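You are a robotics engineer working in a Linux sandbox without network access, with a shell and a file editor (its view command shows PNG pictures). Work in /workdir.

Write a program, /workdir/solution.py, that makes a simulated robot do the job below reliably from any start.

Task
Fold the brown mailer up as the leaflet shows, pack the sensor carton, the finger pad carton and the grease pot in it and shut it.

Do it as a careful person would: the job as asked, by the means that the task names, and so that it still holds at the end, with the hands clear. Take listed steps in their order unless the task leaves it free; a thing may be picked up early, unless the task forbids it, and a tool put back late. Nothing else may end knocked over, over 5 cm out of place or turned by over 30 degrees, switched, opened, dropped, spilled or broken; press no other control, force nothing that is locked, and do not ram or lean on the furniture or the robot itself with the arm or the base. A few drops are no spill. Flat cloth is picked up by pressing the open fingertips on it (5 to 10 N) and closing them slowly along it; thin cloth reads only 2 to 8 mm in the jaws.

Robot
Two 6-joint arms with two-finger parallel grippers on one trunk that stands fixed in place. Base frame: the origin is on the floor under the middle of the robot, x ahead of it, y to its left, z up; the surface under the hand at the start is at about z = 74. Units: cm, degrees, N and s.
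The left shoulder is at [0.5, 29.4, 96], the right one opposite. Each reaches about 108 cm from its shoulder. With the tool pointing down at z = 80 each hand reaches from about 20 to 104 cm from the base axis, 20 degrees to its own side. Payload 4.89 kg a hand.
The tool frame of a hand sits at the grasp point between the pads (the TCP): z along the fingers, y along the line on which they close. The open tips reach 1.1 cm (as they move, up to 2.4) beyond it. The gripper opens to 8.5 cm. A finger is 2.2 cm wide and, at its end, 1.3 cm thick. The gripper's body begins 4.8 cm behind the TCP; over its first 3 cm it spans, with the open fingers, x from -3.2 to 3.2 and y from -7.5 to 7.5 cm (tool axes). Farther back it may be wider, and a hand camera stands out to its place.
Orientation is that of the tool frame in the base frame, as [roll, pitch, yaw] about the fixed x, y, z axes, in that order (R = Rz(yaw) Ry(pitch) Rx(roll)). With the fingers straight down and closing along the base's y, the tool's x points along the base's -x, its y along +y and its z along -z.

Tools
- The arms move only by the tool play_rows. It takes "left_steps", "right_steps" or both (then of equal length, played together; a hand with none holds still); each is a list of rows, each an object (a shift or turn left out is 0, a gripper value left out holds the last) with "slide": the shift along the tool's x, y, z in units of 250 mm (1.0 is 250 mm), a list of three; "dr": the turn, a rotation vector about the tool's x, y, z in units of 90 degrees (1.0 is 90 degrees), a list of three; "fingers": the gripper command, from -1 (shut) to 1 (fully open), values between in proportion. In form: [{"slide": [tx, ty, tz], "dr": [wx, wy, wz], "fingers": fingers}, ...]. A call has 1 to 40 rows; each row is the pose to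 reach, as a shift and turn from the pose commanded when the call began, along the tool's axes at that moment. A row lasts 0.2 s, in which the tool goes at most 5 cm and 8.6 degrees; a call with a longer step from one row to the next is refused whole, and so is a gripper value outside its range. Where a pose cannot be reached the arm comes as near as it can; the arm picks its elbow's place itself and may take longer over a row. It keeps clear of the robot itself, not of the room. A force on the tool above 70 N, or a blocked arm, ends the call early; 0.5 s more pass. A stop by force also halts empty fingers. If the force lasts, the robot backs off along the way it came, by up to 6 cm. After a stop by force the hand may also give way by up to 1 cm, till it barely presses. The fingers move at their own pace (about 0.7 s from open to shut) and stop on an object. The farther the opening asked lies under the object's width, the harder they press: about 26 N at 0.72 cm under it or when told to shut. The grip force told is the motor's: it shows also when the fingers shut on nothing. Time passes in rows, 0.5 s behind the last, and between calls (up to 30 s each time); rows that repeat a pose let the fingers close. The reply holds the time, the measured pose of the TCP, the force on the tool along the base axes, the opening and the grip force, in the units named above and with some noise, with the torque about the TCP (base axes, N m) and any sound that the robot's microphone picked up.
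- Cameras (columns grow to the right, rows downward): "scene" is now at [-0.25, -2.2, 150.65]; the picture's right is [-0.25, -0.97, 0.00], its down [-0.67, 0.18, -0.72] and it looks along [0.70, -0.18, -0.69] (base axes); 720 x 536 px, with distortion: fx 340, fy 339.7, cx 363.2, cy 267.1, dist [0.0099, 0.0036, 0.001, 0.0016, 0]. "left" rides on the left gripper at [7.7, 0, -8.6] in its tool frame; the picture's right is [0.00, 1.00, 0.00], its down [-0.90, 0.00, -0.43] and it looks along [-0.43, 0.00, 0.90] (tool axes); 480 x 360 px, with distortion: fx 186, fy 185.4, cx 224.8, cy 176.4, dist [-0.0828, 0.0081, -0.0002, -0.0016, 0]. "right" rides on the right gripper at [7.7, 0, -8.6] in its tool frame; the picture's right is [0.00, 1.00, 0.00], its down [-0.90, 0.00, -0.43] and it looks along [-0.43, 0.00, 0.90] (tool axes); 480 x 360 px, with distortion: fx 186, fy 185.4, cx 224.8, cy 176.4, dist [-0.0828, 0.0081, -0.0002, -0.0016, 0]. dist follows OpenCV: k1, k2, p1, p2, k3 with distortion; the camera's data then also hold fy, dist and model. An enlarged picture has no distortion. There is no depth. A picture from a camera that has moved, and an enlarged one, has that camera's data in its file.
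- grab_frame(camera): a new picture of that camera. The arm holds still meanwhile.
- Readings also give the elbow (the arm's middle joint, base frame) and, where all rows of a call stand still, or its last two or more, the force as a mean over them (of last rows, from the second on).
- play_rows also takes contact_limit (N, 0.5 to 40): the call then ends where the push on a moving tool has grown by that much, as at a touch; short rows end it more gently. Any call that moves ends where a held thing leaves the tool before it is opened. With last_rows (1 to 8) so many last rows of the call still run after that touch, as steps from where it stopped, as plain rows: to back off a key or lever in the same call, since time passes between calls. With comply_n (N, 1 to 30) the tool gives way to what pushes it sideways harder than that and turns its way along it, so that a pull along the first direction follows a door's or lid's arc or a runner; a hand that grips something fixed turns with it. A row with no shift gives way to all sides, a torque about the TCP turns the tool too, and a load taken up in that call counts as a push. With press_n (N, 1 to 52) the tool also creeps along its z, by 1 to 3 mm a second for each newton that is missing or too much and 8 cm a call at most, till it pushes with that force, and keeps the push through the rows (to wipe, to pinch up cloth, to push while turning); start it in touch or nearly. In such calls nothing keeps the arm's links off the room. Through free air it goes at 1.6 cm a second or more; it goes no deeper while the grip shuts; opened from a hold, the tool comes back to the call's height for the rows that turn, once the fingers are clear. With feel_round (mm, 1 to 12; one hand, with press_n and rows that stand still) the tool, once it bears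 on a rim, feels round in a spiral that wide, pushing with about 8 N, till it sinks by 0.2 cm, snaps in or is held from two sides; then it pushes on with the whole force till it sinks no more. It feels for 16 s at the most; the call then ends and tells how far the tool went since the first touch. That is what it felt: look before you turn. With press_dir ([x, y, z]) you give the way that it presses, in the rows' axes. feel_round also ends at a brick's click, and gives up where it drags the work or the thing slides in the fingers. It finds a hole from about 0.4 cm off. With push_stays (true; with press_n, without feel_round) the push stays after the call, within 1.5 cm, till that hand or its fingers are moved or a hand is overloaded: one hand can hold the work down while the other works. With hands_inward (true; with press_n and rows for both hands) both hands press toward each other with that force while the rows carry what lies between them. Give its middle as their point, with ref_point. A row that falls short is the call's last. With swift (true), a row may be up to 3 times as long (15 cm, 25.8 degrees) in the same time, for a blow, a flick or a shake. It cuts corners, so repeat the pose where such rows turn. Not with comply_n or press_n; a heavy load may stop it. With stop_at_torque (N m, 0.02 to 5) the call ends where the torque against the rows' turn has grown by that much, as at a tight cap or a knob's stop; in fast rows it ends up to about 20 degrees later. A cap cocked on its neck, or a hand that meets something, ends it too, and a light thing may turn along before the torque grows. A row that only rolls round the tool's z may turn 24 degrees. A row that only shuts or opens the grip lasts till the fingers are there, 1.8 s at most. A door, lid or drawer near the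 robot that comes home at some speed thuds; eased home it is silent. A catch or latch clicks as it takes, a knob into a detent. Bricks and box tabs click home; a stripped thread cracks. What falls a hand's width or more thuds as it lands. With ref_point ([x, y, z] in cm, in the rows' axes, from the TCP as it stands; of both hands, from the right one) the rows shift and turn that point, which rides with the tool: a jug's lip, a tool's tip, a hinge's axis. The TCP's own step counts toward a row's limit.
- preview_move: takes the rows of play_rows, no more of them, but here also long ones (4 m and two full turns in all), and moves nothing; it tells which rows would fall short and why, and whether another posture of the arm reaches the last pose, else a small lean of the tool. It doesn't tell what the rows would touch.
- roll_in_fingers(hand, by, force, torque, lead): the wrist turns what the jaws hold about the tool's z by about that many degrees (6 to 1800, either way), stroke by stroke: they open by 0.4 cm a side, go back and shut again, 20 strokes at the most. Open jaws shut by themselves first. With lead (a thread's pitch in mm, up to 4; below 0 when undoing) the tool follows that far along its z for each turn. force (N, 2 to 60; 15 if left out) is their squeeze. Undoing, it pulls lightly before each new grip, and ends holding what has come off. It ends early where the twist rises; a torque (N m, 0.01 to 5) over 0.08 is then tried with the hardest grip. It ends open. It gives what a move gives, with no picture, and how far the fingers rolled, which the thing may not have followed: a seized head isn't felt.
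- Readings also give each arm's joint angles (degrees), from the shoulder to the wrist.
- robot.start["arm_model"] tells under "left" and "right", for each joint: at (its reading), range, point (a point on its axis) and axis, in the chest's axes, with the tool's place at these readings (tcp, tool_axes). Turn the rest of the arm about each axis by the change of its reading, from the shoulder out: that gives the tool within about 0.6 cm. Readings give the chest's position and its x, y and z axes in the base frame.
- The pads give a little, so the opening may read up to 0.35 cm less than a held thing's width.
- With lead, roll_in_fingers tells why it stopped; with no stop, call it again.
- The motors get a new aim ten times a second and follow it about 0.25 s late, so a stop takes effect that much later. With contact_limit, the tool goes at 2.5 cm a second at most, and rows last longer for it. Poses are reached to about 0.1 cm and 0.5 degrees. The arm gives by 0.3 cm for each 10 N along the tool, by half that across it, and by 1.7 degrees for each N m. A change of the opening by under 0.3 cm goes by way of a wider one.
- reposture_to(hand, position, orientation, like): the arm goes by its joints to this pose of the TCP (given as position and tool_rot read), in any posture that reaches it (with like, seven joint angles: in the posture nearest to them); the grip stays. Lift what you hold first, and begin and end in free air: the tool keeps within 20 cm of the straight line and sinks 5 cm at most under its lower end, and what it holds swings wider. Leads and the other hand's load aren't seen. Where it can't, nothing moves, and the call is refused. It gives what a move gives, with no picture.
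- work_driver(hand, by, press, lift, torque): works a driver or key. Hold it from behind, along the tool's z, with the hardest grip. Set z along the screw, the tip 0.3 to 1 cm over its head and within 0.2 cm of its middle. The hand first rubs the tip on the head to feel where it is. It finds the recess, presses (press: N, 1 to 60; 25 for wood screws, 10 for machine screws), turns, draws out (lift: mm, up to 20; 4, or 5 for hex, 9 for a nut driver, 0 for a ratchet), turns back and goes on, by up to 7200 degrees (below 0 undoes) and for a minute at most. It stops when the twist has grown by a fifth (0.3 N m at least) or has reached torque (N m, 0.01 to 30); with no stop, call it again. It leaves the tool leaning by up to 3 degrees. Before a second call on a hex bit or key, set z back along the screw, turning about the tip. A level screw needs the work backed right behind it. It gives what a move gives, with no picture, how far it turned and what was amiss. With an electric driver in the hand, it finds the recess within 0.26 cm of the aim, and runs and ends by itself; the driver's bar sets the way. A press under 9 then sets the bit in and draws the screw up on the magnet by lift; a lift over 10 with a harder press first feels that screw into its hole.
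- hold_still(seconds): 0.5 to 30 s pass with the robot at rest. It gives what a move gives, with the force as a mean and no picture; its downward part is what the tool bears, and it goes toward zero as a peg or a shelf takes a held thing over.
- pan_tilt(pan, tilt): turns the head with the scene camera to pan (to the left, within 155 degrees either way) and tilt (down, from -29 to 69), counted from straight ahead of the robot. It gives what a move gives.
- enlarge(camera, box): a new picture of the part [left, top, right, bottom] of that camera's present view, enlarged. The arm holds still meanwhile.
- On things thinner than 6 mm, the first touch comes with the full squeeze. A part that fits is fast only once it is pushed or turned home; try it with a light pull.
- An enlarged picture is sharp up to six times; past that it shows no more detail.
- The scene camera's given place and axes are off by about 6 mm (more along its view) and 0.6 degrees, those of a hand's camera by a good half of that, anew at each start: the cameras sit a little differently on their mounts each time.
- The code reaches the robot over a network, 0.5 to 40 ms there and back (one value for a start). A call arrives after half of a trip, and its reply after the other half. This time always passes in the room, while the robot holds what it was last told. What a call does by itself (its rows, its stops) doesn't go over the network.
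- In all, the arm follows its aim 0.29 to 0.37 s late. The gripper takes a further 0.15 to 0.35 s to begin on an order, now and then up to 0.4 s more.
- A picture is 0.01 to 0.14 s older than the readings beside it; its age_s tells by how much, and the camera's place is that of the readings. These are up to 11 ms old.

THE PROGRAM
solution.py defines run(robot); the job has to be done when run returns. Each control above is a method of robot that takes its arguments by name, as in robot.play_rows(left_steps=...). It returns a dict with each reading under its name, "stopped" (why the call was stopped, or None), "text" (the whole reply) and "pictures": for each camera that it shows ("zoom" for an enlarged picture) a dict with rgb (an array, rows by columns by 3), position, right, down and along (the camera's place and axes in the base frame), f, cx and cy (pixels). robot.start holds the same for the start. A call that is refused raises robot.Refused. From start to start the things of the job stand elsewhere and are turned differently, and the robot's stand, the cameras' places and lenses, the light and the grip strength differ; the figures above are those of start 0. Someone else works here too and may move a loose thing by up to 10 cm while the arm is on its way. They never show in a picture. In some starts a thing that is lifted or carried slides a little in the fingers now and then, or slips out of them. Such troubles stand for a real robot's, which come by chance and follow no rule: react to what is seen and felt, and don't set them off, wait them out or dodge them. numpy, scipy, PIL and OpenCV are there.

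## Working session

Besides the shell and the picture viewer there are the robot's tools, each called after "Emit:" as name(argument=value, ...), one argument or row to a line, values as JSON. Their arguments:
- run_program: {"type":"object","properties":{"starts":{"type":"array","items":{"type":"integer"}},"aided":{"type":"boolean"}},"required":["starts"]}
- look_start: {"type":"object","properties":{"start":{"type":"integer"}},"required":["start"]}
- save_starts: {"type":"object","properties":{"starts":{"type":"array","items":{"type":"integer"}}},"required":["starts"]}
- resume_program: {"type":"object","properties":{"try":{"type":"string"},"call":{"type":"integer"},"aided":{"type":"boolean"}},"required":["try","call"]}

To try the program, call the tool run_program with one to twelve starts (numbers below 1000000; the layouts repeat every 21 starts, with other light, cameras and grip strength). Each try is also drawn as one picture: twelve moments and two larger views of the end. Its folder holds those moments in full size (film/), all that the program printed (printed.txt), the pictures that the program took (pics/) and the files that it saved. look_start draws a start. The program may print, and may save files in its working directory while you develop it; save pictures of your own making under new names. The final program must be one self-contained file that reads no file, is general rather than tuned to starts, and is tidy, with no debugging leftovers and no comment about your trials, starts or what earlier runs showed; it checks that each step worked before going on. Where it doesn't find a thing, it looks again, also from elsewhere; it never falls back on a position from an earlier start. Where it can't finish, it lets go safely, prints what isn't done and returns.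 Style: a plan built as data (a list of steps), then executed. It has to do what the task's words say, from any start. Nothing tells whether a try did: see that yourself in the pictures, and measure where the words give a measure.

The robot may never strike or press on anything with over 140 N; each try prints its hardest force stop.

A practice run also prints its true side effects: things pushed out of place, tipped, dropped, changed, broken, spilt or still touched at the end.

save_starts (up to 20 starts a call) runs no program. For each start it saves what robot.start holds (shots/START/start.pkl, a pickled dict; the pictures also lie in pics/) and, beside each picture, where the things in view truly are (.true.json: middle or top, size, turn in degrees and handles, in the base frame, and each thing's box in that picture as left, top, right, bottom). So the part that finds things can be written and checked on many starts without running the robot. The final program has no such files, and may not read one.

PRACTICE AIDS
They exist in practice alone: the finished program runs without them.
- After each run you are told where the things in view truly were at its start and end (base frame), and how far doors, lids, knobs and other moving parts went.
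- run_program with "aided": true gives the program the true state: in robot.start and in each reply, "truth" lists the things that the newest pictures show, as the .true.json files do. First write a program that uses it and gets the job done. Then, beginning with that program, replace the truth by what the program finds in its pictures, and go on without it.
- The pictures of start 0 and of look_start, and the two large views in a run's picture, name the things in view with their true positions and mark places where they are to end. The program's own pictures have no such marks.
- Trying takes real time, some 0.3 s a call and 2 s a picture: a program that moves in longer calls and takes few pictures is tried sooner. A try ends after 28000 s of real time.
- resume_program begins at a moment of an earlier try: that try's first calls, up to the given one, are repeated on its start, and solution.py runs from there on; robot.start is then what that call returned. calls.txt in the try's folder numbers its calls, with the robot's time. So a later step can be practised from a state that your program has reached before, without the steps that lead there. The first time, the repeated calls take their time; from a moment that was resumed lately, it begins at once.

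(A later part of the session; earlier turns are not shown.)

```bash
cd /workdir && cat src/d_rig.py src/e_plans.py
```

```text
# ------------------------------------------------------------------------------------------------------------ moving

def stepped(start, poses, speed=4.5, spin=8.):
    """The rows from a start through the poses, with at most speed cm and spin degrees from one to the next."""
    rows = []
    for pose in poses:
        count = max(np.linalg.norm(pose.p - start.p) / speed, np.linalg.norm(rotation_between(start.R, pose.R)) / spin)
        count = max(1, math.ceil(count - 1e-6))
        rows += [start.toward(pose, (k + 1) / count) for k in range(count)]
        start = pose
    return rows


def crossing(side, start, goal):
    """The waypoints from one pose to another that keep the wrist's roll inside its range."""
    middle = (start.p + goal.p) / 2
    unwound = Pose(middle, attitude(arm_base(side) - middle), goal.opening)
    return [goal] if reachable(side, stepped(start, [goal]), 0.) else [unwound, goal]


def lifted(side, pose, height):
    """A pose raised to a height, and drawn in toward the arm's base as far as its reach demands."""
    pose = pose.raised(height)
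    inward = unit((arm_base(side) - pose.p) * (1, 1, 0))
    return pose.shifted(inward * 1.1 * max(0., 1. - posture(side, pose).spare))


class Rig:
    """The robot's two arms and its cameras, in the base frame."""

    def __init__(self, robot):
        self.robot, self.reading = robot, robot.start
        self.aims = {side: self.pose(side) for side in NAMES}
        self.lenses = dict(robot.start['pictures'])
        self.lens_poses = dict(self.aims)
        self.mounts = {camera: np.zeros(6) for camera in self.lenses}
        self.clicks = 0

    def pose(self, side):
        name = NAMES[side]
        R = Rotation.from_euler('xyz', self.reading[f'{name}_tool_rot'], degrees=True).as_matrix()
        return Pose(np.array(self.reading[f'{name}_position'], float), R, min(self.reading[f'{name}_opening'], 8.5))

    def force(self, side):
        return np.array(self.reading[f'{NAMES[side]}_wrist_force'], float)

    def call(self, tool, **arguments):
        try:
            reply = getattr(self.robot, tool)(**arguments)
        except self.robot.Refused as refusal:
            raise Trouble(f'{tool} was refused: {refusal}') from refusal
        if 'left_position' in reply:
            self.reading = reply
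        self.clicks += reply['text'].count('click')
        noted(self, tool, reply)  #D
        return reply

    def sync(self, side):
        """Takes the hand's measured pose as the one that the next rows start from."""
        self.aims[side] = self.pose(side)._replace(opening=self.aims[side].opening)

    def is_safe(self, paths):
        """Whether the arms can follow the paths without meeting each other."""
        poses = dict(self.aims)
        for k in range(max(map(len, paths.values()))):
            poses.update({side: path[k] for side, path in paths.items() if k < len(path)})
            if gap(*(arm_balls(side, pose) for side, pose in poses.items())) < -.8:
                return False
        return all(reachable(side, path, 0.) for side, path in paths.items())

    def row(self, side, pose, with_fingers):
        aim = self.aims[side]
        row = {'slide': ((pose.p - aim.p) @ aim.R / 25).tolist(), 'dr': (rotation_between(aim.R, pose.R) / 90).tolist()}
        return dict(row, fingers=float(np.clip(pose.opening / 4.25 - 1, -1, 1))) if with_fingers else row

    def play(self, paths, carrying=False, **options):
        """Plays each hand's rows; gives the reason if they were stopped.

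        Card that slides between the fingers stops a call as a lost load does, so only a carry ends for that.
        """
        if not self.is_safe(paths):
            unsafe(self, paths)  #D
            raise Trouble('the arms cannot take that way')
        resumed = 0
        while any(paths.values()):
            length = min(max(map(len, paths.values())), 40)
            batch = {side: (path + [(path or [self.aims[side]])[-1]] * length)[:length] for side, path in paths.items()}
            steps = {f'{NAMES[side]}_steps': [self.row(side, pose, not options) for pose in rows]
                     for side, rows in batch.items()}
            stopped = self.call('play_rows', **steps, **options)['stopped']
            for side, rows in batch.items():
                self.aims[side] = rows[-1]
                if stopped or 'press_n' in options:
                    self.sync(side)
            slid = re.search(r'row (\d+).*left the tool', stopped or '')
            if stopped and (carrying or not slid or resumed > 5):
                return stopped
            paths = {side: path[int(slid[1]) - 1 if slid else length:] for side, path in paths.items()}
            if slid:
                paths = {side: stepped(self.aims[side], path[:1], 1.5) + path[1:] for side, path in paths.items()}
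                resumed += 1
        return None

    def move(self, side, poses, speed=4.5, spin=8., hold=0, **options):
        rows = stepped(self.aims[side], poses, speed, spin)
        return self.play({side: rows + rows[-1:] * hold}, **options)

    def route(self, side, goal, height):
        """The three legs of a way that goes up to a height, across, and down to a goal."""
        start = self.aims[side]
        up, over = lifted(side, start, height), lifted(side, goal, height)
        return stepped(start, [up]), stepped(up, crossing(side, up, over)), stepped(over, [goal], 3.5) + [goal] * 2

    def travel(self, goals, height):
        """Takes hands through free air to their goals: together if they can, else in turn."""
        legs = {side: self.route(side, goal, height) for side, goal in goals.items()}
        lengths = np.max([list(map(len, route)) for route in legs.values()], 0)
        paths = {side: [row for leg, length in zip(route, lengths) for row in leg + leg[-1:] * (length - len(leg))]
                 for side, route in legs.items()}
        if len(goals) > 1 and not self.is_safe(paths):
            for side in sorted(goals, key=lambda each: not self.is_safe({each: paths[each]})):
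                self.travel({side: goals[side]}, height)
        elif self.play(paths):
            raise Trouble('a hand met something on its way')
        for side in goals:
            self.sync(side)

    def wait(self, seconds):
        self.call('hold_still', seconds=seconds)

    def touch(self, side, depth=3., force=3.):
        """Lowers a hand till it touches something."""
        if not self.move(side, [self.aims[side].shifted(-UP * depth)], .15, contact_limit=force):
            raise Trouble('there was nothing under the fingers')

    def pressing(self, side, force):
        """The options of a call in which a hand presses straight down."""
        return {'press_n': force, 'press_dir': (-UP @ self.aims[side].R).tolist()}

    def is_pressing(self, side):
        return self.force(side)[2] > 8

    def is_gripping(self, side):
        return self.reading[f'{NAMES[side]}_finger_force'] > 3 and self.pose(side).opening > .1

    def press(self, side, force, preload):
        """Leaves a hand that touches the card pressing on it, with no sideways push but the preload."""
        options = dict(self.pressing(side, force), push_stays=True)
        inward = unit((arm_base(side) - self.aims[side].p) * (1, 1, 0))
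        self.move(side, [self.aims[side].shifted(inward * .2 * (not self.is_pressing(side)))], .06, hold=4, **options)
        sideways = (self.force(side) - preload) * (1, 1, 0)
        if np.linalg.norm(sideways) > 3:
            self.move(side, [self.aims[side].shifted(sideways / 40)], .06, hold=2, **options)
        if self.force(side)[2] < force / 2:
            raise Trouble('the hand does not hold the mailer down')

    def let_go(self, side):
        """Lifts a hand that presses on something."""
        self.move(side, [self.aims[side].shifted(UP * 3.6)], .6, hold=2)
        self.sync(side)

    def view(self, camera, picture):
        balls = np.vstack([arm_balls(side, self.pose(side)) for side in NAMES])
        seen(self, camera, picture, balls)  #D
        return View(camera, picture, self.mounts[camera], balls)

    def grab(self, camera):
        self.lenses[camera] = self.call('grab_frame', camera=camera)['pictures'][camera]
        self.lens_poses.update({side: self.pose(side) for side, name in NAMES.items() if name == camera})
        return self.view(camera, self.lenses[camera])

    def face(self, point):
        """Turns the head toward a point and takes a picture."""
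        offset = np.subtract(point[:3], self.lenses['scene']['position'])
        self.call('pan_tilt', pan=heading(offset), tilt=min(heading((math.hypot(*offset[:2]), -offset[2])), 69.))
        return self.grab('scene')

    def zoom(self, camera, points):
        """An enlarged picture of the part of a camera's view that holds the points."""
        lens = self.lenses[camera]
        for side, name in NAMES.items():
            if name == camera:
                then, now = self.lens_poses[side], self.pose(side)
                points = then.p + (points - now.p) @ now.R @ then.R.T
        pixels = View(camera, lens, self.mounts[camera], np.zeros((0, 4))).project(points)
        whole = np.array(lens['rgb'].shape[1::-1])
        half = whole / 2 * np.clip((np.ptp(pixels, axis=0) / whole).max(), 1 / 6, 1)
        centre = np.clip((pixels.min(0) + pixels.max(0)) / 2, half, whole - half)
        box = [int(edge) for edge in (*(centre - half), *(centre + half))]
        return self.view(camera, self.call('enlarge', camera=camera, box=box)['pictures']['zoom'])


# ---------------------------------------------------------------------------------------------------------- planning

def shortfall(values, wanted):
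    return np.maximum(wanted - np.asarray(values), 0)


def depth_in(cells):
    """How deep each cell lies inside the marked ones; below 0 outside."""
    return distance_to(~cells) - distance_to(cells)


class Table:
    """The free part of the table top, what stands on it, and where the items were last seen."""

    def __init__(self, top, items):
        self.items = items
        self.bare = top
        for frame in items.values():
            top = top | (np.linalg.norm(GRID - frame[:2], axis=2) < 6.5) & (self.hull(self.bare) > 0)
        top = ndimage.binary_closing(top, np.ones((5, 5)))
        self.room = depth_in(top)
        self.inside = self.hull(top)
        self.clearance = depth_in(top | (self.inside < 3))

    @staticmethod
    def hull(cells):
        return depth_in(painted(cells.shape, [cv2.convexHull(cv2.findNonZero(cells.astype(np.uint8)))[:, 0]]) > 0)

    def headroom(self, balls, height):
        """The least gap between balls and what stands on the table, taken to rise steeply from its foot."""
        above = np.maximum(balls[:, 2] - balls[:, 3] - height - 5, 0)
        return (on_grid(self.clearance, balls) - balls[:, 3] + above * .5).min()


def near_side(frame):
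    return 1 if frame.y < 15 else -1


def choose_work_frame(table, frame):
    """The place where the blank lies on free table, facing the robot, and both hands reach all round it."""
    near = near_side(frame)
    stretches = [(side, pose) for side in NAMES for pose in (
        ear_sweep(side, 1)[0], ear_sweep(side, 1)[1], ear_sweep(side, -1)[0], astride_wall(side, 11, 45, 4.5, 9),
        outer_pad(side, np.array([side * 20.6, -2.5, 9]), 5, 5.), behind_wing(side, 0), on_lid(side))]
    stretches += [(near, pushing(np.array([near, 26, 12.]), (0, 1, 0), attitude(FRONT)))]
    footing = np.array([(u, v, 0) for u, v in ((-14, -5), (14, -5), (-20, -2.5), (20, -2.5), (2.6 * near, -11))])
    elbow_room = np.array([(u, 28.5, 0) for u in (-3, 0, 3)] + [(u, v, 0) for u in (-24, 24) for v in (-4, 2)])
    nearest = np.array([(2.6 * near, -11, 0), (20 * near, -2.5, 0)])
    choices = []
    for x, y, slant in itertools.product(np.arange(46, 72, 1.), np.arange(10, 35, 1.), (10, 15, 20, 25)):
        trial = Frame(x, -near * y, frame.z, -90 - near * slant)
        cramped = shortfall(np.linalg.norm((trial.point(nearest) - arm_base(near))[:, :2], axis=1).min(), 40.)
        cost = (.7 * shortfall(on_grid(table.room, trial.point(BLANK)).min(), 2.)
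                + 3 * shortfall(on_grid(table.room, trial.point(footing)).min(), 2.)
                + 2 * shortfall(on_grid(table.clearance, trial.point(np.vstack([BLANK, elbow_room]))).min(), 3.)
                + .6 * cramped + .15 * abs(slant - 15) + .3 * shortfall(26, y) + .02 * math.dist(trial[:2], frame[:2]))
        choices.append((cost, trial))
    best = (np.inf, None)
    for cost, trial in sorted(choices):
        if cost > best[0]:
            break
        spare = min(posture(side, trial.place(pose)).spare for side, pose in stretches)
        best = min(best, (cost + shortfall(spare, 5.) + 5 * shortfall(spare, 2.), trial))
    return best[1]


def slide_path(start, pivot, spin, goal):
    """The blank's frames as its middle is slid to a pivot, it is turned there, and it is slid on to a goal."""
    middle = np.array([0, 4.5, 0])
    first, last = start.point(middle)[:2], goal.point(middle)[:2]
    stages = np.array([[*first, 0], [*pivot, 0], [*pivot, spin], [*last, spin]])
    rows = np.vstack([np.linspace(a, b, 2 + int(np.linalg.norm((b - a) / (3, 3, 10))))[1:]
                      for a, b in zip(stages, stages[1:])])
    middles = [Frame(x, y, start.z, start.yaw + turned) for x, y, turned in rows]
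    return [Frame(*each.point(-middle), each.yaw) for each in middles]


def choose_slide(table, start, goal):
    """The best way to slide the blank to a goal: its frames, the hand, and that hand's pose on the blank."""
    spin = wrap(goal.yaw - start.yaw)
    spins = [spin] if abs(spin) < 130 else [spin, spin - math.copysign(360, spin)]
    centre = (start.point([0, 4.5, 0]) + goal.point([0, 4.5, 0]))[:2] / 2
    choices = []
    for dx, dy, spin in itertools.product(np.arange(-16, 17, 2.), np.arange(-16, 17, 2.), spins):
        path = slide_path(start, centre + (dx, dy), spin, goal)
        points = np.array([frame.point(BLANK[::3]) for frame in path])
        cost = (shortfall(on_grid(table.clearance, points), 2.).max(1).sum()
                + .4 * shortfall(on_grid(table.room, points), .5).max(1).sum() + .1 * len(path))
        choices.append((cost, path))
    for _, path in sorted(choices):
        grips = []
        for side, end, camera in itertools.product(NAMES, NAMES, (1, -1)):
            pose = flap_holder(end, camera, 0., 11.7)._replace(opening=8.2)
            poses = [start.place(pose.raised(14))] + [frame.place(pose) for frame in path]
            if reachable(side, poses, 1.5):
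                grips.append((min(posture(side, each).spare for each in poses[::3]), side, pose))
        if grips:
            return path, *max(grips, key=lambda grip: grip[0])[1:]
    raise Trouble('no hand can slide the blank to where it can be folded')


def choose_grasp(item, frame, table, obstacles, upright=False):
    """The hand and pose that take an item with the least lean, clear of the table and of obstacles (balls).

    An upright grasp is square to the item's width, as packing needs it.
    """
    if item.round:
        grips = [(0, turned, item.width, 0) for turned in range(0, 360, 20)]
    elif upright:
        grips = [(0, turned, item.width, 0) for turned in (0, 180)]
    else:
        grips = [(abs(askew) + 12 * (width > item.width) + 20 * short, turned + askew, width, short)
                 for turned, width in zip(range(0, 360, 90), [item.width, item.length] * 2)
                 for askew in (0, -10, 10, -20, 20) for short in (0, (item.width + item.length - width) / 2 - .8)]
    choices = []
    for (cost, turned, width, short), side, lean in itertools.product(grips, NAMES, range(0, 1 if upright else 61, 10)):
        camera, inward = frame.axes @ turn(UP, turned)[:, 1], arm_base(side) - frame.origin
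        toward = camera * math.copysign(1, camera @ inward)
        point = frame.origin + toward * short + UP * ((.8 if item.round else .35) + 1.1 * sin(lean))
        pose = tip_at(point, attitude(camera, lean, toward), width)._replace(opening=min(width + 2.6, 8.5))
        choices.append((cost + lean * .7 + np.linalg.norm(inward) * .1 + 3 * (1 - camera @ unit(inward)), side, pose))
    best = (np.inf, None)
    for cost, side, wide in sorted(choices, key=lambda choice: choice[0]):
        if cost < best[0] and reachable(side, [wide.backed(10), wide, wide.shifted(UP * 4)], 1. if upright else .4):
            for pose in (wide, wide._replace(opening=wide.opening - 1.4)):
                balls = hand_balls(pose)
                body = balls[balls[:, 3] > 1.5]
                total = cost + 20 * shortfall(table.headroom(balls, frame.z), .5) + 8 * (pose is not wide)
                if (total < best[0] and (body[:, 2] - body[:, 3]).min() > frame.z + .3
                        and all(gap(arm_balls(side, pose.backed(back)), obstacles) > 0 for back in (0, 3, 6, 10))):
                    best = (total, (side, pose))
    return best[1]


def choose_parking(item, table, side, taken):
    """A free spot near an item that a hand reaches upright, away from the taken cells and the other items."""
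    room = np.minimum(np.minimum(table.room, table.inside - 1), distance_to(taken))
    for other, frame in table.items.items():
        if other != item:
            room = np.minimum(room, np.linalg.norm(GRID - frame[:2], axis=2) - 4)
    reach = np.linalg.norm(GRID - arm_base(side)[:2], axis=2)
    cost = (10 * shortfall(room, 6.5) + 10 * shortfall(87, reach) + 10 * shortfall(reach, 34)
            + 3 * shortfall(np.linalg.norm(GRID - home(-side).p[:2], axis=2), 35)
            + .3 * np.linalg.norm(GRID - table.items[item][:2], axis=2))
    return GRID[np.unravel_index(cost.argmin(), cost.shape)]
```

```bash
cd /workdir && sed -n 1,360p src/f_job.py
```

```text
# ----------------------------------------------------------------------------------------------------------- the job

TRIES = 3
GOOD_FIT = .68
WHOLE_MAILER = np.array([(u, v, z) for u in (-23, 23) for v, z in ((-13, 0), (24, 0), (12, 18))], float)
LID_STANDING = {'back wall': 88, 'lid': -38, 'tuck flap': 20}


def cube(centre, half):
    return np.asarray(centre[:3]) + np.array(list(itertools.product((-half, half), (-half, half), (0, 3))))


def is_inside(place):
    """Whether a point of the mailer's frame lies over its floor."""
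    return abs(place[0]) < 8 and abs(place[1]) < 4.6


class Job:
    """What is known of the mailer and the items, and the steps that change it."""

    def __init__(self, robot):
        self.rig = Rig(robot)
        self.frame = self.goal = self.table = self.view = None
        self.near, self.folds, self.attempt = RIGHT, {}, 0

    # Moves in the mailer's frame

    def move(self, side, poses, speed=4.5, spin=8., hold=0):
        stopped = self.rig.move(side, [self.frame.place(pose) for pose in poses], speed, spin, hold)
        if stopped:
            raise Trouble(stopped)

    def travel(self, goals, height):
        self.rig.travel({side: self.frame.place(pose) for side, pose in goals.items()}, self.frame.z + height)

    def force(self, side):
        return self.rig.force(side) @ self.frame.axes

    def pinch(self, side, poses, speed=4.5, hold=3):
        """Moves through poses that shut the fingers on the card."""
        self.move(side, poses, speed, hold=hold)
        show(self, 'pinched')  #D
        if not self.rig.is_gripping(side):
            raise Trouble('the fingers missed the card')

    def hold_down(self, side, pose, height, force=42., preload=(0, 0, 0)):
        """Leaves a hand pressing on the card, and makes sure that the mailer is still where it was."""
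        if not self.rig.is_pressing(side):
            self.travel({side: pose.shifted(UP * 1.3)}, height)
            self.rig.touch(side)
        self.rig.press(side, force, self.frame.axes @ preload)
        frame, _, support = fit_mailer([self.rig.grab(NAMES[side])], self.frame, self.folds, reaches=(.8, .5, .3))
        show(self, f'held {support:.2f} {math.dist(frame[:2], self.frame[:2]):.2f}')  #D
        if support < .45 or math.dist(frame[:2], self.frame[:2]) > 1.2:
            raise Trouble('the mailer has been moved')

    def let_go(self):
        for side in NAMES:
            if self.rig.is_pressing(side):
                self.rig.let_go(side)

    def stand_back(self, height=9.):
        self.let_go()
        self.travel({side: aside(side) for side in NAMES}, height)

    def go_home(self, *sides):
        goals = {side: home(side) for side in sides}
        away = {side: goal for side, goal in goals.items() if np.linalg.norm(self.rig.aims[side].p - goal.p) > 1}
        if away:
            self.rig.travel(away, TABLE_HEIGHT + 22)

    def withdraw(self):
        """Sets down and lets go of what the fingers hold, and takes both hands up and away."""
        rig = self.rig
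        for side in NAMES:
            rig.sync(side)
            if rig.is_gripping(side):
                if rig.pose(side).opening > 2:
                    rig.move(side, [rig.aims[side].shifted(UP * (TABLE_HEIGHT - rig.aims[side].tip[2]))], .5,
                             contact_limit=4.)
                rig.move(side, [rig.aims[side]._replace(opening=min(rig.pose(side).opening + 1.5, 8.5))], hold=4)
        for side in sorted(NAMES, key=rig.is_pressing):
            if rig.aims[side].tip[2] < TABLE_HEIGHT + 18:
                rig.move(side, [rig.aims[side].backed(5)], 1.)
        self.go_home(*NAMES)

    def recover(self, creases):
        """Gets ready for another go at a step: looks afresh at the mailer and at the step's creases."""
        self.withdraw()
        if self.table is None:
            return
        self.find_mailer()
        for crease in creases:
            evidence = self.evidence(crease)
            self.folds[crease] = max(evidence, key=evidence.get)
        self.find_mailer(list(creases))
        if all(abs(angle) < 15 for angle in self.folds.values()):
            self.arrange()
        self.stand_back(20)

    # Looking

    def survey(self):
        """Finds the flat blank, the free part of the table and the items."""
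        rig = self.rig
        views = [rig.view(camera, picture) for camera, picture in rig.lenses.items()]
        self.go_home(*NAMES)
        views += [rig.grab(name) for name in NAMES.values()]
        for bearing in (0, 40, -40, None):
            frame = search_mailer(views, {}, TABLE_HEIGHT)
            fits = [fit_mailer([view], frame, {}) for view in views]
            if max(fit[2] for fit in fits) > .8:
                break
            if bearing is None:
                raise Trouble('the flat mailer is nowhere to be seen')
            views.append(rig.face([70 * cos(bearing), 70 * sin(bearing), TABLE_HEIGHT]))
        self.frame = max(fits, key=lambda fit: fit[2])[0]
        self.near = near_side(self.frame)
        rig.face([64, (self.frame.y - 22 * self.near) / 2, self.frame.z])
        views.append(rig.zoom('scene', cube(self.frame, 36)))
        top = map_table(views, self.frame)
        bare, region = top & ~footprint(self.frame, {}), distance_to(top) < 6
        sightings = {item: max((find_item(view, item, bare, self.frame.z, region) for view in views),
                               key=lambda sighting: sighting[0]) for item in ITEMS}
        self.table = Table(top, {item: frame for item, (fit, frame) in sightings.items() if fit > GOOD_FIT})
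        for item in ITEMS:
            if item not in self.table.items:
                self.look_for(item)
                self.table = Table(top, self.table.items)
        self.goal = choose_work_frame(self.table, self.frame)
        note('survey', self.goal, [round(float(s[0]), 2) for s in sightings.values()])  #D
        show(self, 'survey')  #D

    def find_mailer(self, loose=(), camera='scene'):
        """Measures where the mailer is, and the angles of some creases; searches round about if it has been moved."""
        self.view = self.rig.zoom(camera, self.frame.point(WHOLE_MAILER))
        frame, folds, support = fit_mailer([self.view], self.frame, self.folds, loose)
        if support < .6:
            wide = self.rig.zoom('scene', cube(self.frame, 36))
            start = search_mailer([wide], self.folds, self.frame.z, self.frame)
            frame, folds, support = max(fit_mailer([wide], start, self.folds, loose), (frame, folds, support),
                                        key=lambda fit: fit[2])
        if support < .4:
            raise Trouble('the mailer does not look as it should')
        self.frame, self.folds = frame, folds
        show(self, f'found {support:.2f} ' + ' '.join(f'{folds[n]:.0f}' for n in loose))  #D

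    def evidence(self, crease):
        """How well the last view of the mailer bears out each angle of a crease."""
        return {angle: crease_evidence(self.view, self.frame, self.folds, crease, angle) for angle in range(-50, 121, 5)}

    def expect(self, angles):
        """Checks by sight that creases stand at their angles."""
        self.folds.update(angles)
        self.find_mailer(list(angles))
        for crease, wanted in angles.items():
            evidence = self.evidence(crease)
            scores = {angle: score - .4 * (abs(angle - wanted) > 18) for angle, score in evidence.items()}
            best = max(scores, key=scores.get)
            note(f'   ex {crease} {max(evidence, key=evidence.get)} ' + '%.1f/%.1f' % tuple(max(s for a, s in evidence.items() if (abs(a - wanted) > 18) == far) for far in (False, True)))  #D
            if abs(best - wanted) > 18:
                self.folds[crease] = best
                raise Trouble(f'the {crease} stands at {best} degrees')

    def calibrate(self):
        """Works out how the cameras really sit, from several views of the flat blank."""
        near, views = self.near, []
        self.travel({-near: aside(-near).shifted([-near * 12, 0, 6])}, 20)
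        for u, v, z, camera in ((2, 6, 22, (near, 0)), (12, 2, 14, FRONT), (4, 6, 22, (-near, -.2))):
            self.travel({near: tip_at([near * u, v, z], attitude(camera))}, 14)
            self.rig.wait(.5)
            views.append(self.rig.grab(NAMES[near]))
        self.stand_back()
        views += [self.rig.grab(NAMES[-near]), self.rig.zoom('scene', self.frame.point(WHOLE_MAILER))]
        cameras, faces = list(self.rig.mounts), mailer_faces({})

        def model(values):
            trial = Frame(*values[:2], self.frame.z, values[2])
            return [trial.point(face) for face in faces], dict(zip(cameras, values[3:].reshape(-1, 6)))

        spread = np.concatenate([[2, 2, 5], *(np.full(6, .8 if camera == 'scene' else .4) for camera in cameras)])
        values, support = fit_outline(views, [view.tone for view in views], model,
                                      [self.frame.x, self.frame.y, self.frame.yaw, *np.zeros(18)], spread,
                                      (2., 1.5, 1., .6, .4, .3, .2, .2))
        if support < .7:
            raise Trouble('the views of the blank do not agree')
        self.frame, self.rig.mounts = Frame(*values[:2], self.frame.z, values[2]), model(values)[1]
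        show(self, f'calibrated {support:.2f} {np.round(values[3:], 2)}')  #D

    def sight(self, item, camera, centre, radius):
        """Looks for an item round a place, and notes where it is if it is seen."""
        view = self.rig.zoom(camera, cube(centre, radius + 4))
        bare = self.table.bare & (self.table.room > 2) & (distance_to(footprint(self.frame, self.folds)) > 2)
        region = (np.linalg.norm(GRID - centre[:2], axis=2) < radius) & (self.table.inside > -3)
        fit, frame = find_item(view, item, bare, self.frame.z, region)
        sighted(self, item, camera, fit, frame)  #D
        if fit > GOOD_FIT:
            self.table.items[item] = frame
        return fit > GOOD_FIT

    def look_for(self, item):
        """Finds an item with the head's camera, or else with a hand's, from one place after another."""
        last = self.table.items.get(item)
        self.go_home(*NAMES)
        if last and self.sight(item, 'scene', last, 15) or self.sight(item, 'scene', self.frame, 55):
            return
        spots = [self.frame.point([u, v, 0]) for u in (0, -30, 30, -52, 52) for v in (0, 22)]
        spots = [spot for spot in spots if on_grid(self.table.inside, [spot]) > -6]
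        for spot in [last.origin, *spots] if last else spots:
            side = min(NAMES, key=lambda each: np.linalg.norm(spot - arm_base(each)))
            inward = unit((arm_base(side) - spot) * (1, 1, 0))
            pose = tip_at(spot + inward * 14 + UP * 26, attitude(inward, 20))
            if reachable(side, [pose]) and self.table.headroom(hand_balls(pose), self.frame.z) > 0:
                self.go_home(-side)
                self.rig.travel({side: pose}, self.frame.z + 26)
                if self.sight(item, NAMES[side], spot, 24):
                    return
        raise Trouble(f'the {item.name} is nowhere to be seen')

    def locate(self, item, side):
        """Looks for an item with the camera of a hand that is over it, and then everywhere; gives if it was there."""
        there = self.sight(item, NAMES[side], self.table.items[item], 12)
        if not there:
            self.look_for(item)
        return there

    def place_of(self, item):
        return self.frame.local(self.table.items[item].origin)

    # Handling the items

    def obstacles(self, item=None, folds=None):
        """Balls that stand for the raised parts of the mailer and, if an item is named, for the other items."""
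        card = np.vstack(mailer_faces(folds or self.folds))
        balls = [[*point, .1] for point in self.frame.point(card[card[:, 2] > 1])] + [[0, 0, 0, 0]]
        for other, place in self.table.items.items():
            if item not in (None, other):
                balls += [[*place.point([u * (other.width / 2 - 1.1), v * (other.length / 2 - 1.1), 1.1]), 1.2]
                          for u in (-1, 1) for v in (-1, 0, 1)]
        return np.array(balls)

    def pick(self, item, upright=False):
        """Takes an item in the fingers; gives the hand, or None if no hand can take it."""
        rig, watching = self.rig, None
        for _ in range(4 * TRIES):
            grasp = choose_grasp(item, self.table.items[item], self.table, self.obstacles(item), upright)
            if grasp is None:
                return None
            side, pose = grasp
            above = pose.backed(10)
            if side != watching or np.linalg.norm(rig.aims[side].p - above.p) > 3:
                self.go_home(-side)
                rig.travel({side: above._replace(opening=8.5)}, self.frame.z + 19)
            else:
                rig.move(side, [above, pose.backed(3.2)], 3., hold=1)
                if not rig.move(side, [pose], .5, contact_limit=6.):
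                    rig.move(side, [pose._replace(opening=0.)], hold=6)
                    show(self, f'gripped {rig.pose(side).opening:.2f}')  #D
                    if rig.pose(side).opening > item.width - .6:
                        return side
                rig.move(side, [rig.aims[side]._replace(opening=pose.opening)], hold=4)
                rig.move(side, [above], 3., hold=2)
            watching = side if self.locate(item, side) else None
        raise Trouble(f'the {item.name} could not be gripped')

    def carry(self, side, item, poses):
        """Carries the held item through poses, sets it down at the last, and looks where it has ended up."""
        rig, frame = self.rig, self.table.items[item]
        poses = [pose._replace(opening=0.) for pose in poses]
        lost = rig.move(side, [*poses[:-1], poses[-1].shifted(UP * 2.8)], 3.5, hold=1, carrying=True)
        if not lost and rig.pose(side).opening > 1.5:
            rig.move(side, [poses[-1]], .4, hold=1, carrying=True, contact_limit=4.)
            show(self, f'set down {rig.pose(side).opening:.2f} {rig.aims[side].p[2] - poses[-1].p[2]:.2f}')  #D
        else:
            print(f'The {item.name} has slipped from the fingers.')
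            note('SLIP', item.name)  #D
        hand = rig.aims[side]._replace(opening=max(rig.pose(side).opening, item.width) + .8)
        rig.move(side, [hand], hold=5)
        clear, above = (lifted(side, hand, self.frame.z + height) for height in (8, 13))
        rig.move(side, [clear, above._replace(opening=8.5)], 3., hold=3)
        self.table.items[item] = Frame(*hand.p[:2], frame.z, frame.yaw)
        self.locate(item, side)

    def clear_way(self, side, start, end, lift, detours=()):
        """A low way for a hand with an item that keeps clear of the mailer and of what else stands on the table."""
        card, ways = np.vstack([self.obstacles(), arm_balls(-side, self.rig.aims[-side])]), []
        for height, via in [(lift, [])] + [(lift, [pose]) for pose in detours] + [(12., []), (19., [])]:
            corners = [lifted(side, pose, pose.tip[2] + height) for pose in (start, *via, end)]
            way = corners[:1] + [pose for a, b in zip(corners, corners[1:]) for pose in crossing(side, a, b)]
            rows = stepped(start, way + [end], 3.)
            balls = [np.vstack([arm_balls(side, row), [*row.tip + UP * 2.6, 3.4]]) for row in rows]
            if reachable(side, rows, .2) and all(gap(each, card) > 0 for each in balls):
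                headroom = min(self.table.headroom(each[-1:], self.frame.z) for each in balls[len(balls) // 4:])
                ways.append((min(headroom, 0.), way + [end]))
        return max(ways, key=lambda each: each[0])[1] if ways else None

    def park(self, item, taken):
        """Sets an item down away from the taken cells, where it can be picked up with an upright hand."""
        side = self.pick(item)
        if side is None:
            raise Trouble(f'the {item.name} is out of reach')
        start, frame = self.rig.aims[side], self.table.items[item]
        spot = np.append(choose_parking(item, self.table, side, taken), frame.z)
        for spin in (0, 30, -30, 60, -60, 90, -90):
            R = turn(UP, spin)
            way = self.clear_way(side, start, Pose(spot + R @ (start.p - frame.origin), R @ start.R, 0.), 4.)
            if way:
                self.carry(side, item, way)
                return
        raise Trouble(f'there is no way to move the {item.name}')

    def arrange(self):
        """Moves the items that are in the way, and slides the blank to where it will be folded."""
        parked = []
        for _ in range(4 * TRIES):
            there = math.dist(self.frame[:2], self.goal[:2]) < 1.2 and abs(wrap(self.frame.yaw - self.goal.yaw)) < 3
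            path, side, pose = ([self.frame], None, None) if there else choose_slide(self.table, self.frame, self.goal)
            taken = distance_to(footprint(self.goal, {})) < 4.5
            taken |= np.any([footprint(frame, {}) for frame in path], 0)
            to_move = [item for item, frame in self.table.items.items()
                       if on_grid(distance_to(taken), [frame]) < (1 if item in parked else 4)]
            if to_move:
                self.park(to_move[0], taken)
                parked.append(to_move[0])
            elif there:
                return
            else:
                self.slide(side, pose, path)
        raise Trouble('the blank does not stay where it can be folded')

    def bring_near(self):
        """Moves those items that could not be taken upright once the lid stands in the way."""
        for item in ITEMS:
            if not choose_grasp(item, self.table.items[item], self.table, self.obstacles(item, LID_STANDING), True):
                self.park(item, distance_to(footprint(self.frame, {})) < 4.5)
        self.arrange()

    def slide(self, side, pose, path):
        """Drags the blank along a path of frames under the fingertips, unless it has been moved meanwhile."""
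        rig, planned = self.rig, self.frame
        self.go_home(-side)
        self.travel({side: pose.raised(14)}, 20)
        self.find_mailer(camera=NAMES[side])
        if math.dist(planned[:2], self.frame[:2]) > 2.5 or abs(wrap(planned.yaw - self.frame.yaw)) > 5:
            return
        self.move(side, [pose.shifted(UP * 1.2)], 3., hold=1)
        rig.touch(side)
        options = rig.pressing(side, 20.)
        rig.move(side, [rig.aims[side]], hold=3, **options)
        depth = rig.aims[side].p[2] - self.frame.place(pose).p[2]
        rig.move(side, [frame.place(pose).shifted(UP * depth) for frame in path], 1.2, 5., hold=1, **options)
        self.frame = min(path, key=lambda frame: np.linalg.norm(frame.point(pose.p) - rig.aims[side].p))
        rig.let_go(side)
        show(self, 'slid')  #D
        self.move(side, [pose.raised(20)], hold=2)
        self.find_mailer(camera=NAMES[side])

    # Folding
```

```bash
cd /workdir && sed -n 360,700p src/f_job.py; cat src/g_run.py
```

```text
    def feel_edge(self, side, level, beyond):
        """Skims a finger over the table toward a flat flap's edge; gives how far out of place that is, or None.

        beyond gives the hand's pose for a distance beyond the edge and a height.
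        """
        self.move(side, [beyond(.9, .5)], 1.5, hold=2)
        self.rig.sync(side)
        height = .03
        for distance in (.7, .45, *np.arange(-.25, -1.3, -.2)):
            self.move(side, [beyond(distance, height)], .3, hold=2)
            force = self.force(side)
            clearance = self.rig.pose(side).p[2] - self.frame.place(beyond(0, 0)).p[2]
            feel.append(f'{clearance:.2f}/{force[2]:.0f}')  #D
            if distance < 0 and force @ level > 3:
                return distance + force @ level / 30
            height = max(-.25, height + (force[2] / 40 if force[2] > 1.5 else .02 - clearance))
        return None

    def lift_flap(self, side, hinge, out, length, finger, drift=(0, 0)):
        """Creases a flat flap by friction on its edge, gets under it and lifts it to 50 degrees.

        finger gives the hand's pose for a point of contact. The result gives the pose for any angle of the flap.
        """
        hinge, level = np.array([*hinge, 0.]), spoke(out, 0)

        def beyond(distance, height):
            return finger(hinge + level * (length + distance) + UP * height)

        def under(angle):
            centre = pivot + np.array([*drift, 0]) * np.clip((angle - 70) / 50, 0, 1)
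            point = centre + spoke(out, angle) * (length - (angle > 90))
            sink = np.interp(angle, [45, 90], [.7, 1]) if angle <= 90 else np.interp(angle, [90, 180], [0, .15])
            return finger(np.append(point[:2], max(.12, point[2] - sink)))

        edge = self.feel_edge(side, level, beyond)
        note('   feel', *feel); feel.clear()  #D
        pivot, creased = hinge + level * (edge or 0.), edge is None
        if not creased:
            radius = length - .35 - .12 * self.attempt
            arc = [finger(pivot + spoke(out, angle) * radius - UP * .03)
                   for angle in (0, 0, 1.5, 3.5, 6, 9, 13, 18, 24, 30, 36, 42)]
            self.move(side, arc, hold=2)
            show(self, f'42 {edge:.2f}')  #D
            creased = self.force(side) @ spoke(out, 42) > 2.5
            self.move(side, [arc[-1].shifted(level * 1.2 - UP * .8), beyond(edge + .7, 1.), beyond(edge + .5, .15)], 1.,
                      hold=1)
        self.move(side, [under(angle) for angle in (0, 8, 13, 18, 24, 30, 36, 43, 50)], hold=3)
        show(self, '50')  #D
        if not creased and self.force(side) @ level < 1:
            raise Trouble('the flap did not lift')
        return under

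    def take_lid(self, side, u, grip):
        """Pinches the tuck flap, stands the lid upright by it, and slides the fingers down to a grip on the lid."""
        wall = self.folds.get('back wall', 0.)
        lid = wall + self.folds.get('lid', 0.)
        lean = 90 - lid - self.folds['tuck flap']

        def on_flap(part, opening=0., short=1.4):
            angles = wall + (86 - wall) * part, lid + (92 - lid) * part + 12 * sin(180 * part)
            return over_ridge(side, u, *angles, -short, lean * (1 - part), opening)

        above = on_flap(0, 7., 6.5)
        self.travel({side: above}, above.tip[2] + 1)
        self.move(side, [on_flap(0, 7.)], 1.5, hold=1)
        self.pinch(side, [on_flap(0, opening) for opening in (5, 3, 1.5, 0)])
        self.move(side, [on_flap(part) for part in np.linspace(0, 1, 11)], 1.8, hold=1)
        self.move(side, [on_flap(1, .9)], hold=2)
        self.move(side, [grip._replace(opening=.9)], .8, 5., hold=1)
        self.pinch(side, [grip])

    def raise_back_wall(self):
        """Lifts the lid by its tuck flap, then folds the back wall far over, since its crease springs back."""
        side = self.near

        def finger(point):
            return pushing(point, (0, 1, 0), attitude(FRONT))

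        def lid(wall, angle, opening=0.):
            return over_ridge(side, 1., wall, angle, 1.5, 90. - angle, opening)

        flat = self.folds.get('back wall', 0.) < 15
        self.travel({side: finger(np.array([side, 26., 2.])) if flat else aside(side)}, 12)
        self.hold_down(-side, standing(-side * 4.5, -3, attitude(FRONT, 35, [-side * .7, -1])), 9, preload=(0, -4, 0))
        if flat:
            under = self.lift_flap(side, (side, 20.25), (0, 1), 4.85, finger)
            self.move(side, [under(angle) for angle in [*range(58, 135, 8), 135]], .8, hold=3)
            self.move(side, [under(110), under(85), under(60)], 1.8)
            self.folds.update({'back wall': 0., 'lid': 0., 'tuck flap': 90.})
        self.take_lid(side, 1., lid(90, 90))
        over = ((95, 85), (105, 80), (120, 78), (135, 80), (148, 84), (157, 87), (165, 89))
        self.move(side, [lid(*angles) for angles in over], .8, hold=2)
        self.rig.wait(8)
        show(self, 'over')  #D
        self.move(side, [lid(*angles) for angles in ((150, 85), (130, 77), (112, 70), (98, 64))], 1.2)
        self.move(side, [lid(98, 64, 4.)], hold=3)
        self.move(side, [lid(98, 64, 4.).backed(8)], 1.5)
        self.folds.update(LID_STANDING)
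        self.let_go()
        self.travel({side: aside(side)}, 22)
        self.stand_back()

    def raise_front_wall(self):
        side = self.near

        def finger(point):
            return pushing(point, (0, -1, 0), attitude(FRONT))

        self.travel({side: finger(np.array([side * 2.6, -11.2, 2.])).shifted([side * 5, 0, 0])}, 9)
        self.hold_down(-side, standing(-side * 3.5, 2.7, attitude(FRONT, 33, [-side, -.15])), 9, preload=(0, 4, 0))
        under = self.lift_flap(side, (side * 2.6, -5.1), FRONT, 5.2, finger, (side * 4, 0))
        self.move(side, [under(angle) for angle in [*range(58, 157, 8), 157]], .8, hold=3)
        self.rig.wait(7)
        show(self, 'over')  #D
        self.move(side, [under(angle) for angle in (150, 130, 110, 90, 70)] + [under(70).raised(8)], 1.5)
        self.stand_back()

    def fold_ears(self, side):
        """Bends both ears at one end far inward, so that they spring back to square."""
        self.hold_down(-side, flap_holder(-side), 8)
        for end in (1, -1):
            sweep, back = ear_sweep(side, end), behind_ear(side, end, 125)
            self.travel({side: sweep[0]}, 8)
            self.move(side, sweep[1:], 1.2, hold=2)
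            self.rig.wait(4)
            show(self, 'ear over')  #D
            self.move(side, [behind_ear(side, end, 145), back, back.raised(7.5)], 1.2, hold=2)
        self.stand_back()

    def crease_side_wall(self, side):
        """Raises a side wall by its inner half and breaks the two creases of its top."""
        rig, out = self.rig, (side, 0)

        def finger(point):
            return outer_pad(side, point, 5, 5.)

        def on_inner(outer, inner, along=5.6, opening=0., up=.35):
            point = np.array([side * 9.08, -.5, CARD / 2]) + along * spoke(out, outer) + up * spoke(out, inner)
            return outer_pad(side, point, 90 - inner, opening)

        self.hold_down(-side, floor_holder(-side), 8, preload=(side * 4, 0, 0))
        self.travel({side: finger(np.array([side * 20.6, -2.5, 2.]))}, 9)
        self.lift_flap(side, (side * 14.52, -2.5), out, 5.33, finger)
        self.move(side, [on_inner(0, 58, 5.7, 5, 3.6), on_inner(0, 66, 5.7, 4, 2.8)], .8, hold=1)
        self.pinch(side, [on_inner(0, 66, 5.6, 3, 1.8)] + [on_inner(0, 66, 5.5, opening, 1.2) for opening in (2, 1, 0)],
                   .8, 4)
        up = ((15, 72), (30, 82), (45, 90), (60, 96), (75, 101), (86, 104))
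        self.move(side, [on_inner(*angles) for angles in up], .8, hold=2)
        rig.wait(5)
        show(self, 'up')  #D
        self.pinch(side, [on_inner(outer, 106) for outer in (72, 58, 44)], .8, 1)
        touched = None
        for along in np.arange(5.4, 3.7, -.2):
            self.move(side, [on_inner(44, 106, along)], .5, hold=2)
            push, at = self.force(side) @ spoke(out, 44), self.frame.local(rig.pose(side).p) @ spoke(out, 44)
            if touched is None and push > 4:
                touched = at
            if push > 35 or touched is not None and touched - at > .6:
                break
        if touched is None:
            raise Trouble('the side wall gave no resistance')
        rig.wait(4)
        show(self, f'compressed {along:.1f}')  #D
        self.move(side, [on_inner(47, 106, 5.2), on_inner(47, 106, 5.2, 3)], .5, hold=3)
        self.move(side, [on_inner(47, 106, 5.2, 3, 7)], 2., hold=1)
        self.folds.update({f'{NAMES[side]} outer wall': 45, f'{NAMES[side]} wall top': 58, f'{NAMES[side]} inner wall': -8})
        show(self, 'off')  #D

    def lock_side_wall(self, side):
        """Rolls a creased side wall over the ears between the fingers and works its tab into the floor's slot.

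        The tab rides on the floor till it drops in, so the fingers rise as they shut and then draw the wall down.
        """
        rig = self.rig
        self.hold_down(-side, floor_holder(-side), 8, 22.)
        clicks = rig.clicks
        for _ in range(TRIES):
            self.travel({side: astride_wall(side, 3.4, 45, 4.5, 9)}, 11)
            self.move(side, [astride_wall(side, 3.4, 45, 4.5)], .8, hold=2)
            show(self, 'V')  #D
            for stage in ((3.2, 30, 4.3), (3., 15, 4.), (2.2, 0, 3.6), (1.2, 0, 3.2), (1., 0, 2.2)):
                self.move(side, [astride_wall(side, *stage)], .6, 5., hold=1)
            show(self, 'astride')  #D
            closing = [astride_wall(side, 1.3, 0, 1.6), astride_wall(side, 1.6, 0, 1.1), round_wall(side, 1.9, .7),
                       round_wall(side, 2.2, 0.)]
            self.move(side, closing, .15, hold=3)
            show(self, f'shut o{rig.pose(side).opening:.2f}')  #D
            if rig.clicks == clicks:
                self.move(side, [round_wall(side, 1.2, 0.)], .15, hold=2)
                show(self, f'down o{rig.pose(side).opening:.2f}')  #D
            self.move(side, [round_wall(side, 2., 3.)], .3, hold=3)
            self.move(side, [round_wall(side, 7., 3.)], 2.)
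            show(self, 'open')  #D
            if rig.clicks == clicks:
                self.move(side, [tip_at([side * 8.2, 0, 6.4], attitude(FRONT))], hold=4)
                self.move(side, [tip_at([side * 8.2, 0, 4.75], attitude(FRONT))], .2, hold=3)
                show(self, 'top')  #D
            if rig.clicks > clicks:
                self.folds.update({f'{NAMES[side]} wall top': 90, f'{NAMES[side]} inner wall': 90})
                self.stand_back()
                return
        raise Trouble("the side wall's tab did not click home")

    # Packing

    def pack(self, item, u):
        """Puts an item on the mailer's floor at u."""
        for _ in range(3 * TRIES):
            place = self.place_of(item)
            show(self, f'at {np.round(place[:2], 1)}')  #D
            if math.dist(place[:2], (u, .4)) < 1.5:
                return
            side = self.pick(item, upright=True)
            if side is None and is_inside(self.place_of(item)):
                return
            if side is None:
                self.park(item, distance_to(footprint(self.frame, self.folds)) < 4)
                continue
            start = self.rig.aims[side]
            rise, round_end = start.p[2] - self.frame.z + CARD + .05, math.copysign(22, self.place_of(item)[0])
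            end, before, corner = (self.frame.place(Pose(np.array([*spot, rise]), attitude(FRONT), 0.))
                                   for spot in ((u, .4), (u, -11), (round_end, -9)))
            way = [start.shifted(UP * 6.6), None] if is_inside(self.place_of(item)) else (
                self.clear_way(side, start, before, 6.6, [corner]))
            if way is None:
                raise Trouble(f'there is no way to carry the {item.name}')
            self.carry(side, item, way[:-1] + [end.shifted(UP * 6.6), end])
        raise Trouble(f'the {item.name} does not stay in the mailer')

    def push_aside(self, item, end):
        """Pushes a packed carton toward an end of the mailer, short of where the lid's wing comes down."""
        side = min(NAMES, key=lambda each: np.linalg.norm(self.rig.aims[each].p - self.frame.origin))

        def finger(u, v, z):
            return tip_at([end * u, v, z], attitude(FRONT))

        self.travel({side: finger(2, 1, 13)._replace(opening=8.5)}, 13)
        for _ in range(TRIES):
            self.sight(item, NAMES[side], self.frame, 10)
            (u, v, _), askew = self.place_of(item), self.table.items[item].yaw - self.frame.yaw
            half = (item.width * abs(cos(askew)) + item.length * abs(sin(askew))) / 2
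            show(self, f'aside {u:.1f} {v:.1f} {half:.1f}')  #D
            if end * u + half > 6.7:
                return
            entry, v = end * u - half - 2.1, np.clip(v, -1.5, 1.5)
            self.move(side, [finger(entry, v, 9)], hold=4)
            self.move(side, [finger(entry, v, 3.2)], 2.5, hold=1)
            if not self.rig.move(side, [self.frame.place(finger(entry, v, 1.15))], .5, contact_limit=4.):
                self.move(side, [finger(7.5 - 2 * half - 1.3, v, 1.15)], .5, hold=2)
                self.move(side, [finger(7.5 - 2 * half - 1.9, v, 1.4)], .5)
            self.rig.move(side, [self.rig.aims[side].raised(self.frame.z + 9)], 3.)
            self.move(side, [finger(2, 1, 13)._replace(opening=8.5)], hold=3)
        raise Trouble(f'the {item.name} does not slide aside')

    def check_packing(self):
        """Makes sure that all the items lie in the mailer."""
        self.travel({self.near: tip_at([0, 1, 14], attitude(FRONT), 8.5), -self.near: aside(-self.near)}, 14)
        for item in ITEMS:
            self.sight(item, NAMES[self.near], self.frame, 14)
            if not is_inside(self.place_of(item)):
                raise Trouble(f'the {item.name} is not in the mailer')
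        self.stand_back(14)

    # Shutting

    def hold_rim(self):
        self.hold_down(-self.near, rim_holder(-self.near), 9, 22.)

    def hand_over(self, side):
        """This hand takes the upright lid from the other one."""
        ready = on_lid(side, 3.)
        self.move(side, [ready.backed(8).shifted([side * 6, 0, 0]), ready.backed(7.5), ready], 2., hold=1)
        self.pinch(side, [on_lid(side)], hold=4)
        self.move(-side, [on_lid(-side, 3.)], hold=3)
        self.move(-side, [on_lid(-side, 3.).backed(7.5), on_lid(-side).backed(8).shifted([-side * 10, 0, 0])], 2.)

    def bend_wing(self, side):
        first, last = behind_wing(side, 0), behind_wing(side, 75)
        self.rig.move(side, [self.rig.aims[side].raised(self.frame.z + 10)], 3.)
        self.move(side, [first.shifted([side * du, dv, dz]) for du, dv, dz in ((5, -3, 2), (3.5, 1, 0), (0, 1, 0))], 3.,
                  hold=1)
        self.move(side, [behind_wing(side, angle) for angle in [*range(0, 136, 15), 147]], .8, hold=1)
        self.rig.wait(8)
        show(self, 'wing over')  #D
        self.move(side, [behind_wing(side, angle) for angle in (135, 115, 95)] + [last, last.shifted([side * 6, -2, 2])],
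                  1.5, hold=1)

    def fold_lid_flaps(self):
        """Holds the lid upright with one hand while the other bends a wing, then bends the tuck flap."""
        side = self.near
        self.find_mailer(['lid', 'tuck flap'])
        self.hold_rim()
        self.take_lid(side, 3., on_lid(side))
        self.let_go()
        for each in (-side, side):
            self.bend_wing(each)
            self.hand_over(each)
        self.folds.update({'lid': 0, 'tuck flap': 0, 'left lid wing': 88, 'right lid wing': 88})
        self.hold_rim()
        self.move(side, [on_lid(side, .9)], hold=2)
        self.move(side, [on_tuck(side, 90, 0, .9)], .8, 5., hold=1)
        self.pinch(side, [on_tuck(side, 90, 0)])
        self.move(side, [on_tuck(side, 90 - 5 * k, 12 * k) for k in range(1, 11)], 1.5, hold=1)
        self.rig.wait(6)
        show(self, 'tuck over')  #D
        self.move(side, [on_tuck(side, 40 + 6 * k, 120 - 10 * k) for k in range(1, 6)], 1.5, hold=1)
        self.move(side, [on_tuck(side, 70, 70, 4.)], hold=3)
        self.move(side, [on_tuck(side, 70, 70, 4.).backed(6.2)], 1.5, hold=1)
        self.travel({side: aside(side)}, 22)

    def shut_lid(self):
        """Swings the lid down, squeezes the tuck flap so that it passes inside the front wall, and presses it home."""
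        side, start = self.near, min(self.folds['back wall'] + self.folds['lid'], 140)

        def behind(lid, opening=8.4):
            return behind_lid(side, lid, np.interp(lid, [60, 110], [1.2, 3.]),
                              np.interp(lid, [110, 125, 143], [-5, -12, -20]), opening)

        def ease(poses, speed, spin, hold):
            self.move(side, poses, speed, spin, hold)
            show(self, 'shutting')  #D
            if np.linalg.norm(self.force(side)) > 12:
                raise Trouble('the lid has caught on something')

        self.hold_rim()
        self.travel({side: behind(start).shifted(spoke((0, 1), start - 90) * 1.5)}, 22)
        ease([behind(lid) for lid in np.linspace(start, max(start, 125), 9)], 1.5, 8., 1)
        ease([behind(143)], 1., 8., 1)
        ease([behind(143, opening) for opening in (7.5, 6.5, 5.7, 5.2)], 1., 8., 3)
        for lid, tuck, down in ((143, 64, 3.2), (143, 80, 2.9), (143, 98, 2.6), (144, 116, 2.3), (152, 116, 2.2),
                                (160, 114, 1.9)):
            ease([across_corner(side, lid, tuck, 3., down)], .4, 4., 2)
        ease([behind_lid(side, 163, 3., 20, 4.5)], .4, 4., 2)
        for lid, lean in ((168, 5), (175, -8), (180, -10)):
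            ease([behind_lid(side, lid, 2.5, lean, 4.5)], .5, 5., 2)
        self.rig.wait(8)
        self.rig.let_go(side)
        self.folds['tuck flap'] = 90
        self.stand_back(12)


# ---------------------------------------------------------------------------------------------------------- the plan

Step = namedtuple('Step', 'name action arguments creases', defaults=[(), {}])
PLAN = [
    Step('find the mailer and the items', Job.survey),
    Step('slide the blank to where both hands reach it', Job.arrange),
    Step('bring the far items near', Job.bring_near),
    Step('check the cameras against the blank', Job.calibrate),
    Step('raise the back wall', Job.raise_back_wall, (), {'back wall': 88, 'lid': -38}),
    Step('raise the front wall', Job.raise_front_wall, (), {'front wall': 90}),
    Step('fold the right ears in', Job.fold_ears, (RIGHT,), {'right front ear': 90, 'right back ear': 90}),
    Step('fold the left ears in', Job.fold_ears, (LEFT,), {'left front ear': 90, 'left back ear': 90}),
    Step('raise and crease the left side wall', Job.crease_side_wall, (LEFT,)),
    Step('lock the left side wall', Job.lock_side_wall, (LEFT,), {'left outer wall': 90}),
    Step('raise and crease the right side wall', Job.crease_side_wall, (RIGHT,)),
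    Step('lock the right side wall', Job.lock_side_wall, (RIGHT,), {'right outer wall': 90}),
    Step('pack the sensor carton', Job.pack, (SENSOR, 2.5)),
    Step('push the sensor carton to the right', Job.push_aside, (SENSOR, RIGHT)),
    Step('pack the finger pad carton', Job.pack, (FINGER_PADS, -2.7)),
    Step('push the finger pad carton to the left', Job.push_aside, (FINGER_PADS, LEFT)),
    Step('pack the grease pot', Job.pack, (POT, -.2)),
    Step('see that all is packed', Job.check_packing),
    Step("fold the lid's wings and tuck flap", Job.fold_lid_flaps, (),
         {'lid': -22, 'tuck flap': 64, 'left lid wing': 88, 'right lid wing': 88}),
    Step('shut the lid', Job.shut_lid, (), {'lid': 90}),
]


def perform(job, step):
    """Does a step and checks its creases, with a fresh look and another go after trouble; gives whether it worked."""
    for job.attempt in range(TRIES):
        try:
            if job.attempt:
                job.recover(step.creases)
            step.action(job, *step.arguments)
            if step.creases:
                job.expect(step.creases)
            return True
        except Trouble as trouble:
            failed(job, trouble)  #D
            print(f'Trying to {step.name}: {trouble}.')
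    return False


def run(robot):
    robot.start.setdefault('pictures', {})  #D
    job = Job(robot)
    for index, step in enumerate(PLAN):
        if skip(job, index, step): continue  #D
        if not perform(job, step):
            print('Not done:', '; '.join(each.name for each in PLAN[index:]))
            break
    else:
        print('The mailer is folded, packed and shut.')
    try:
        job.withdraw()
    except Trouble as trouble:
        print(f'The hands could not go all the way back: {trouble}.')
    ended(job)  #D
```

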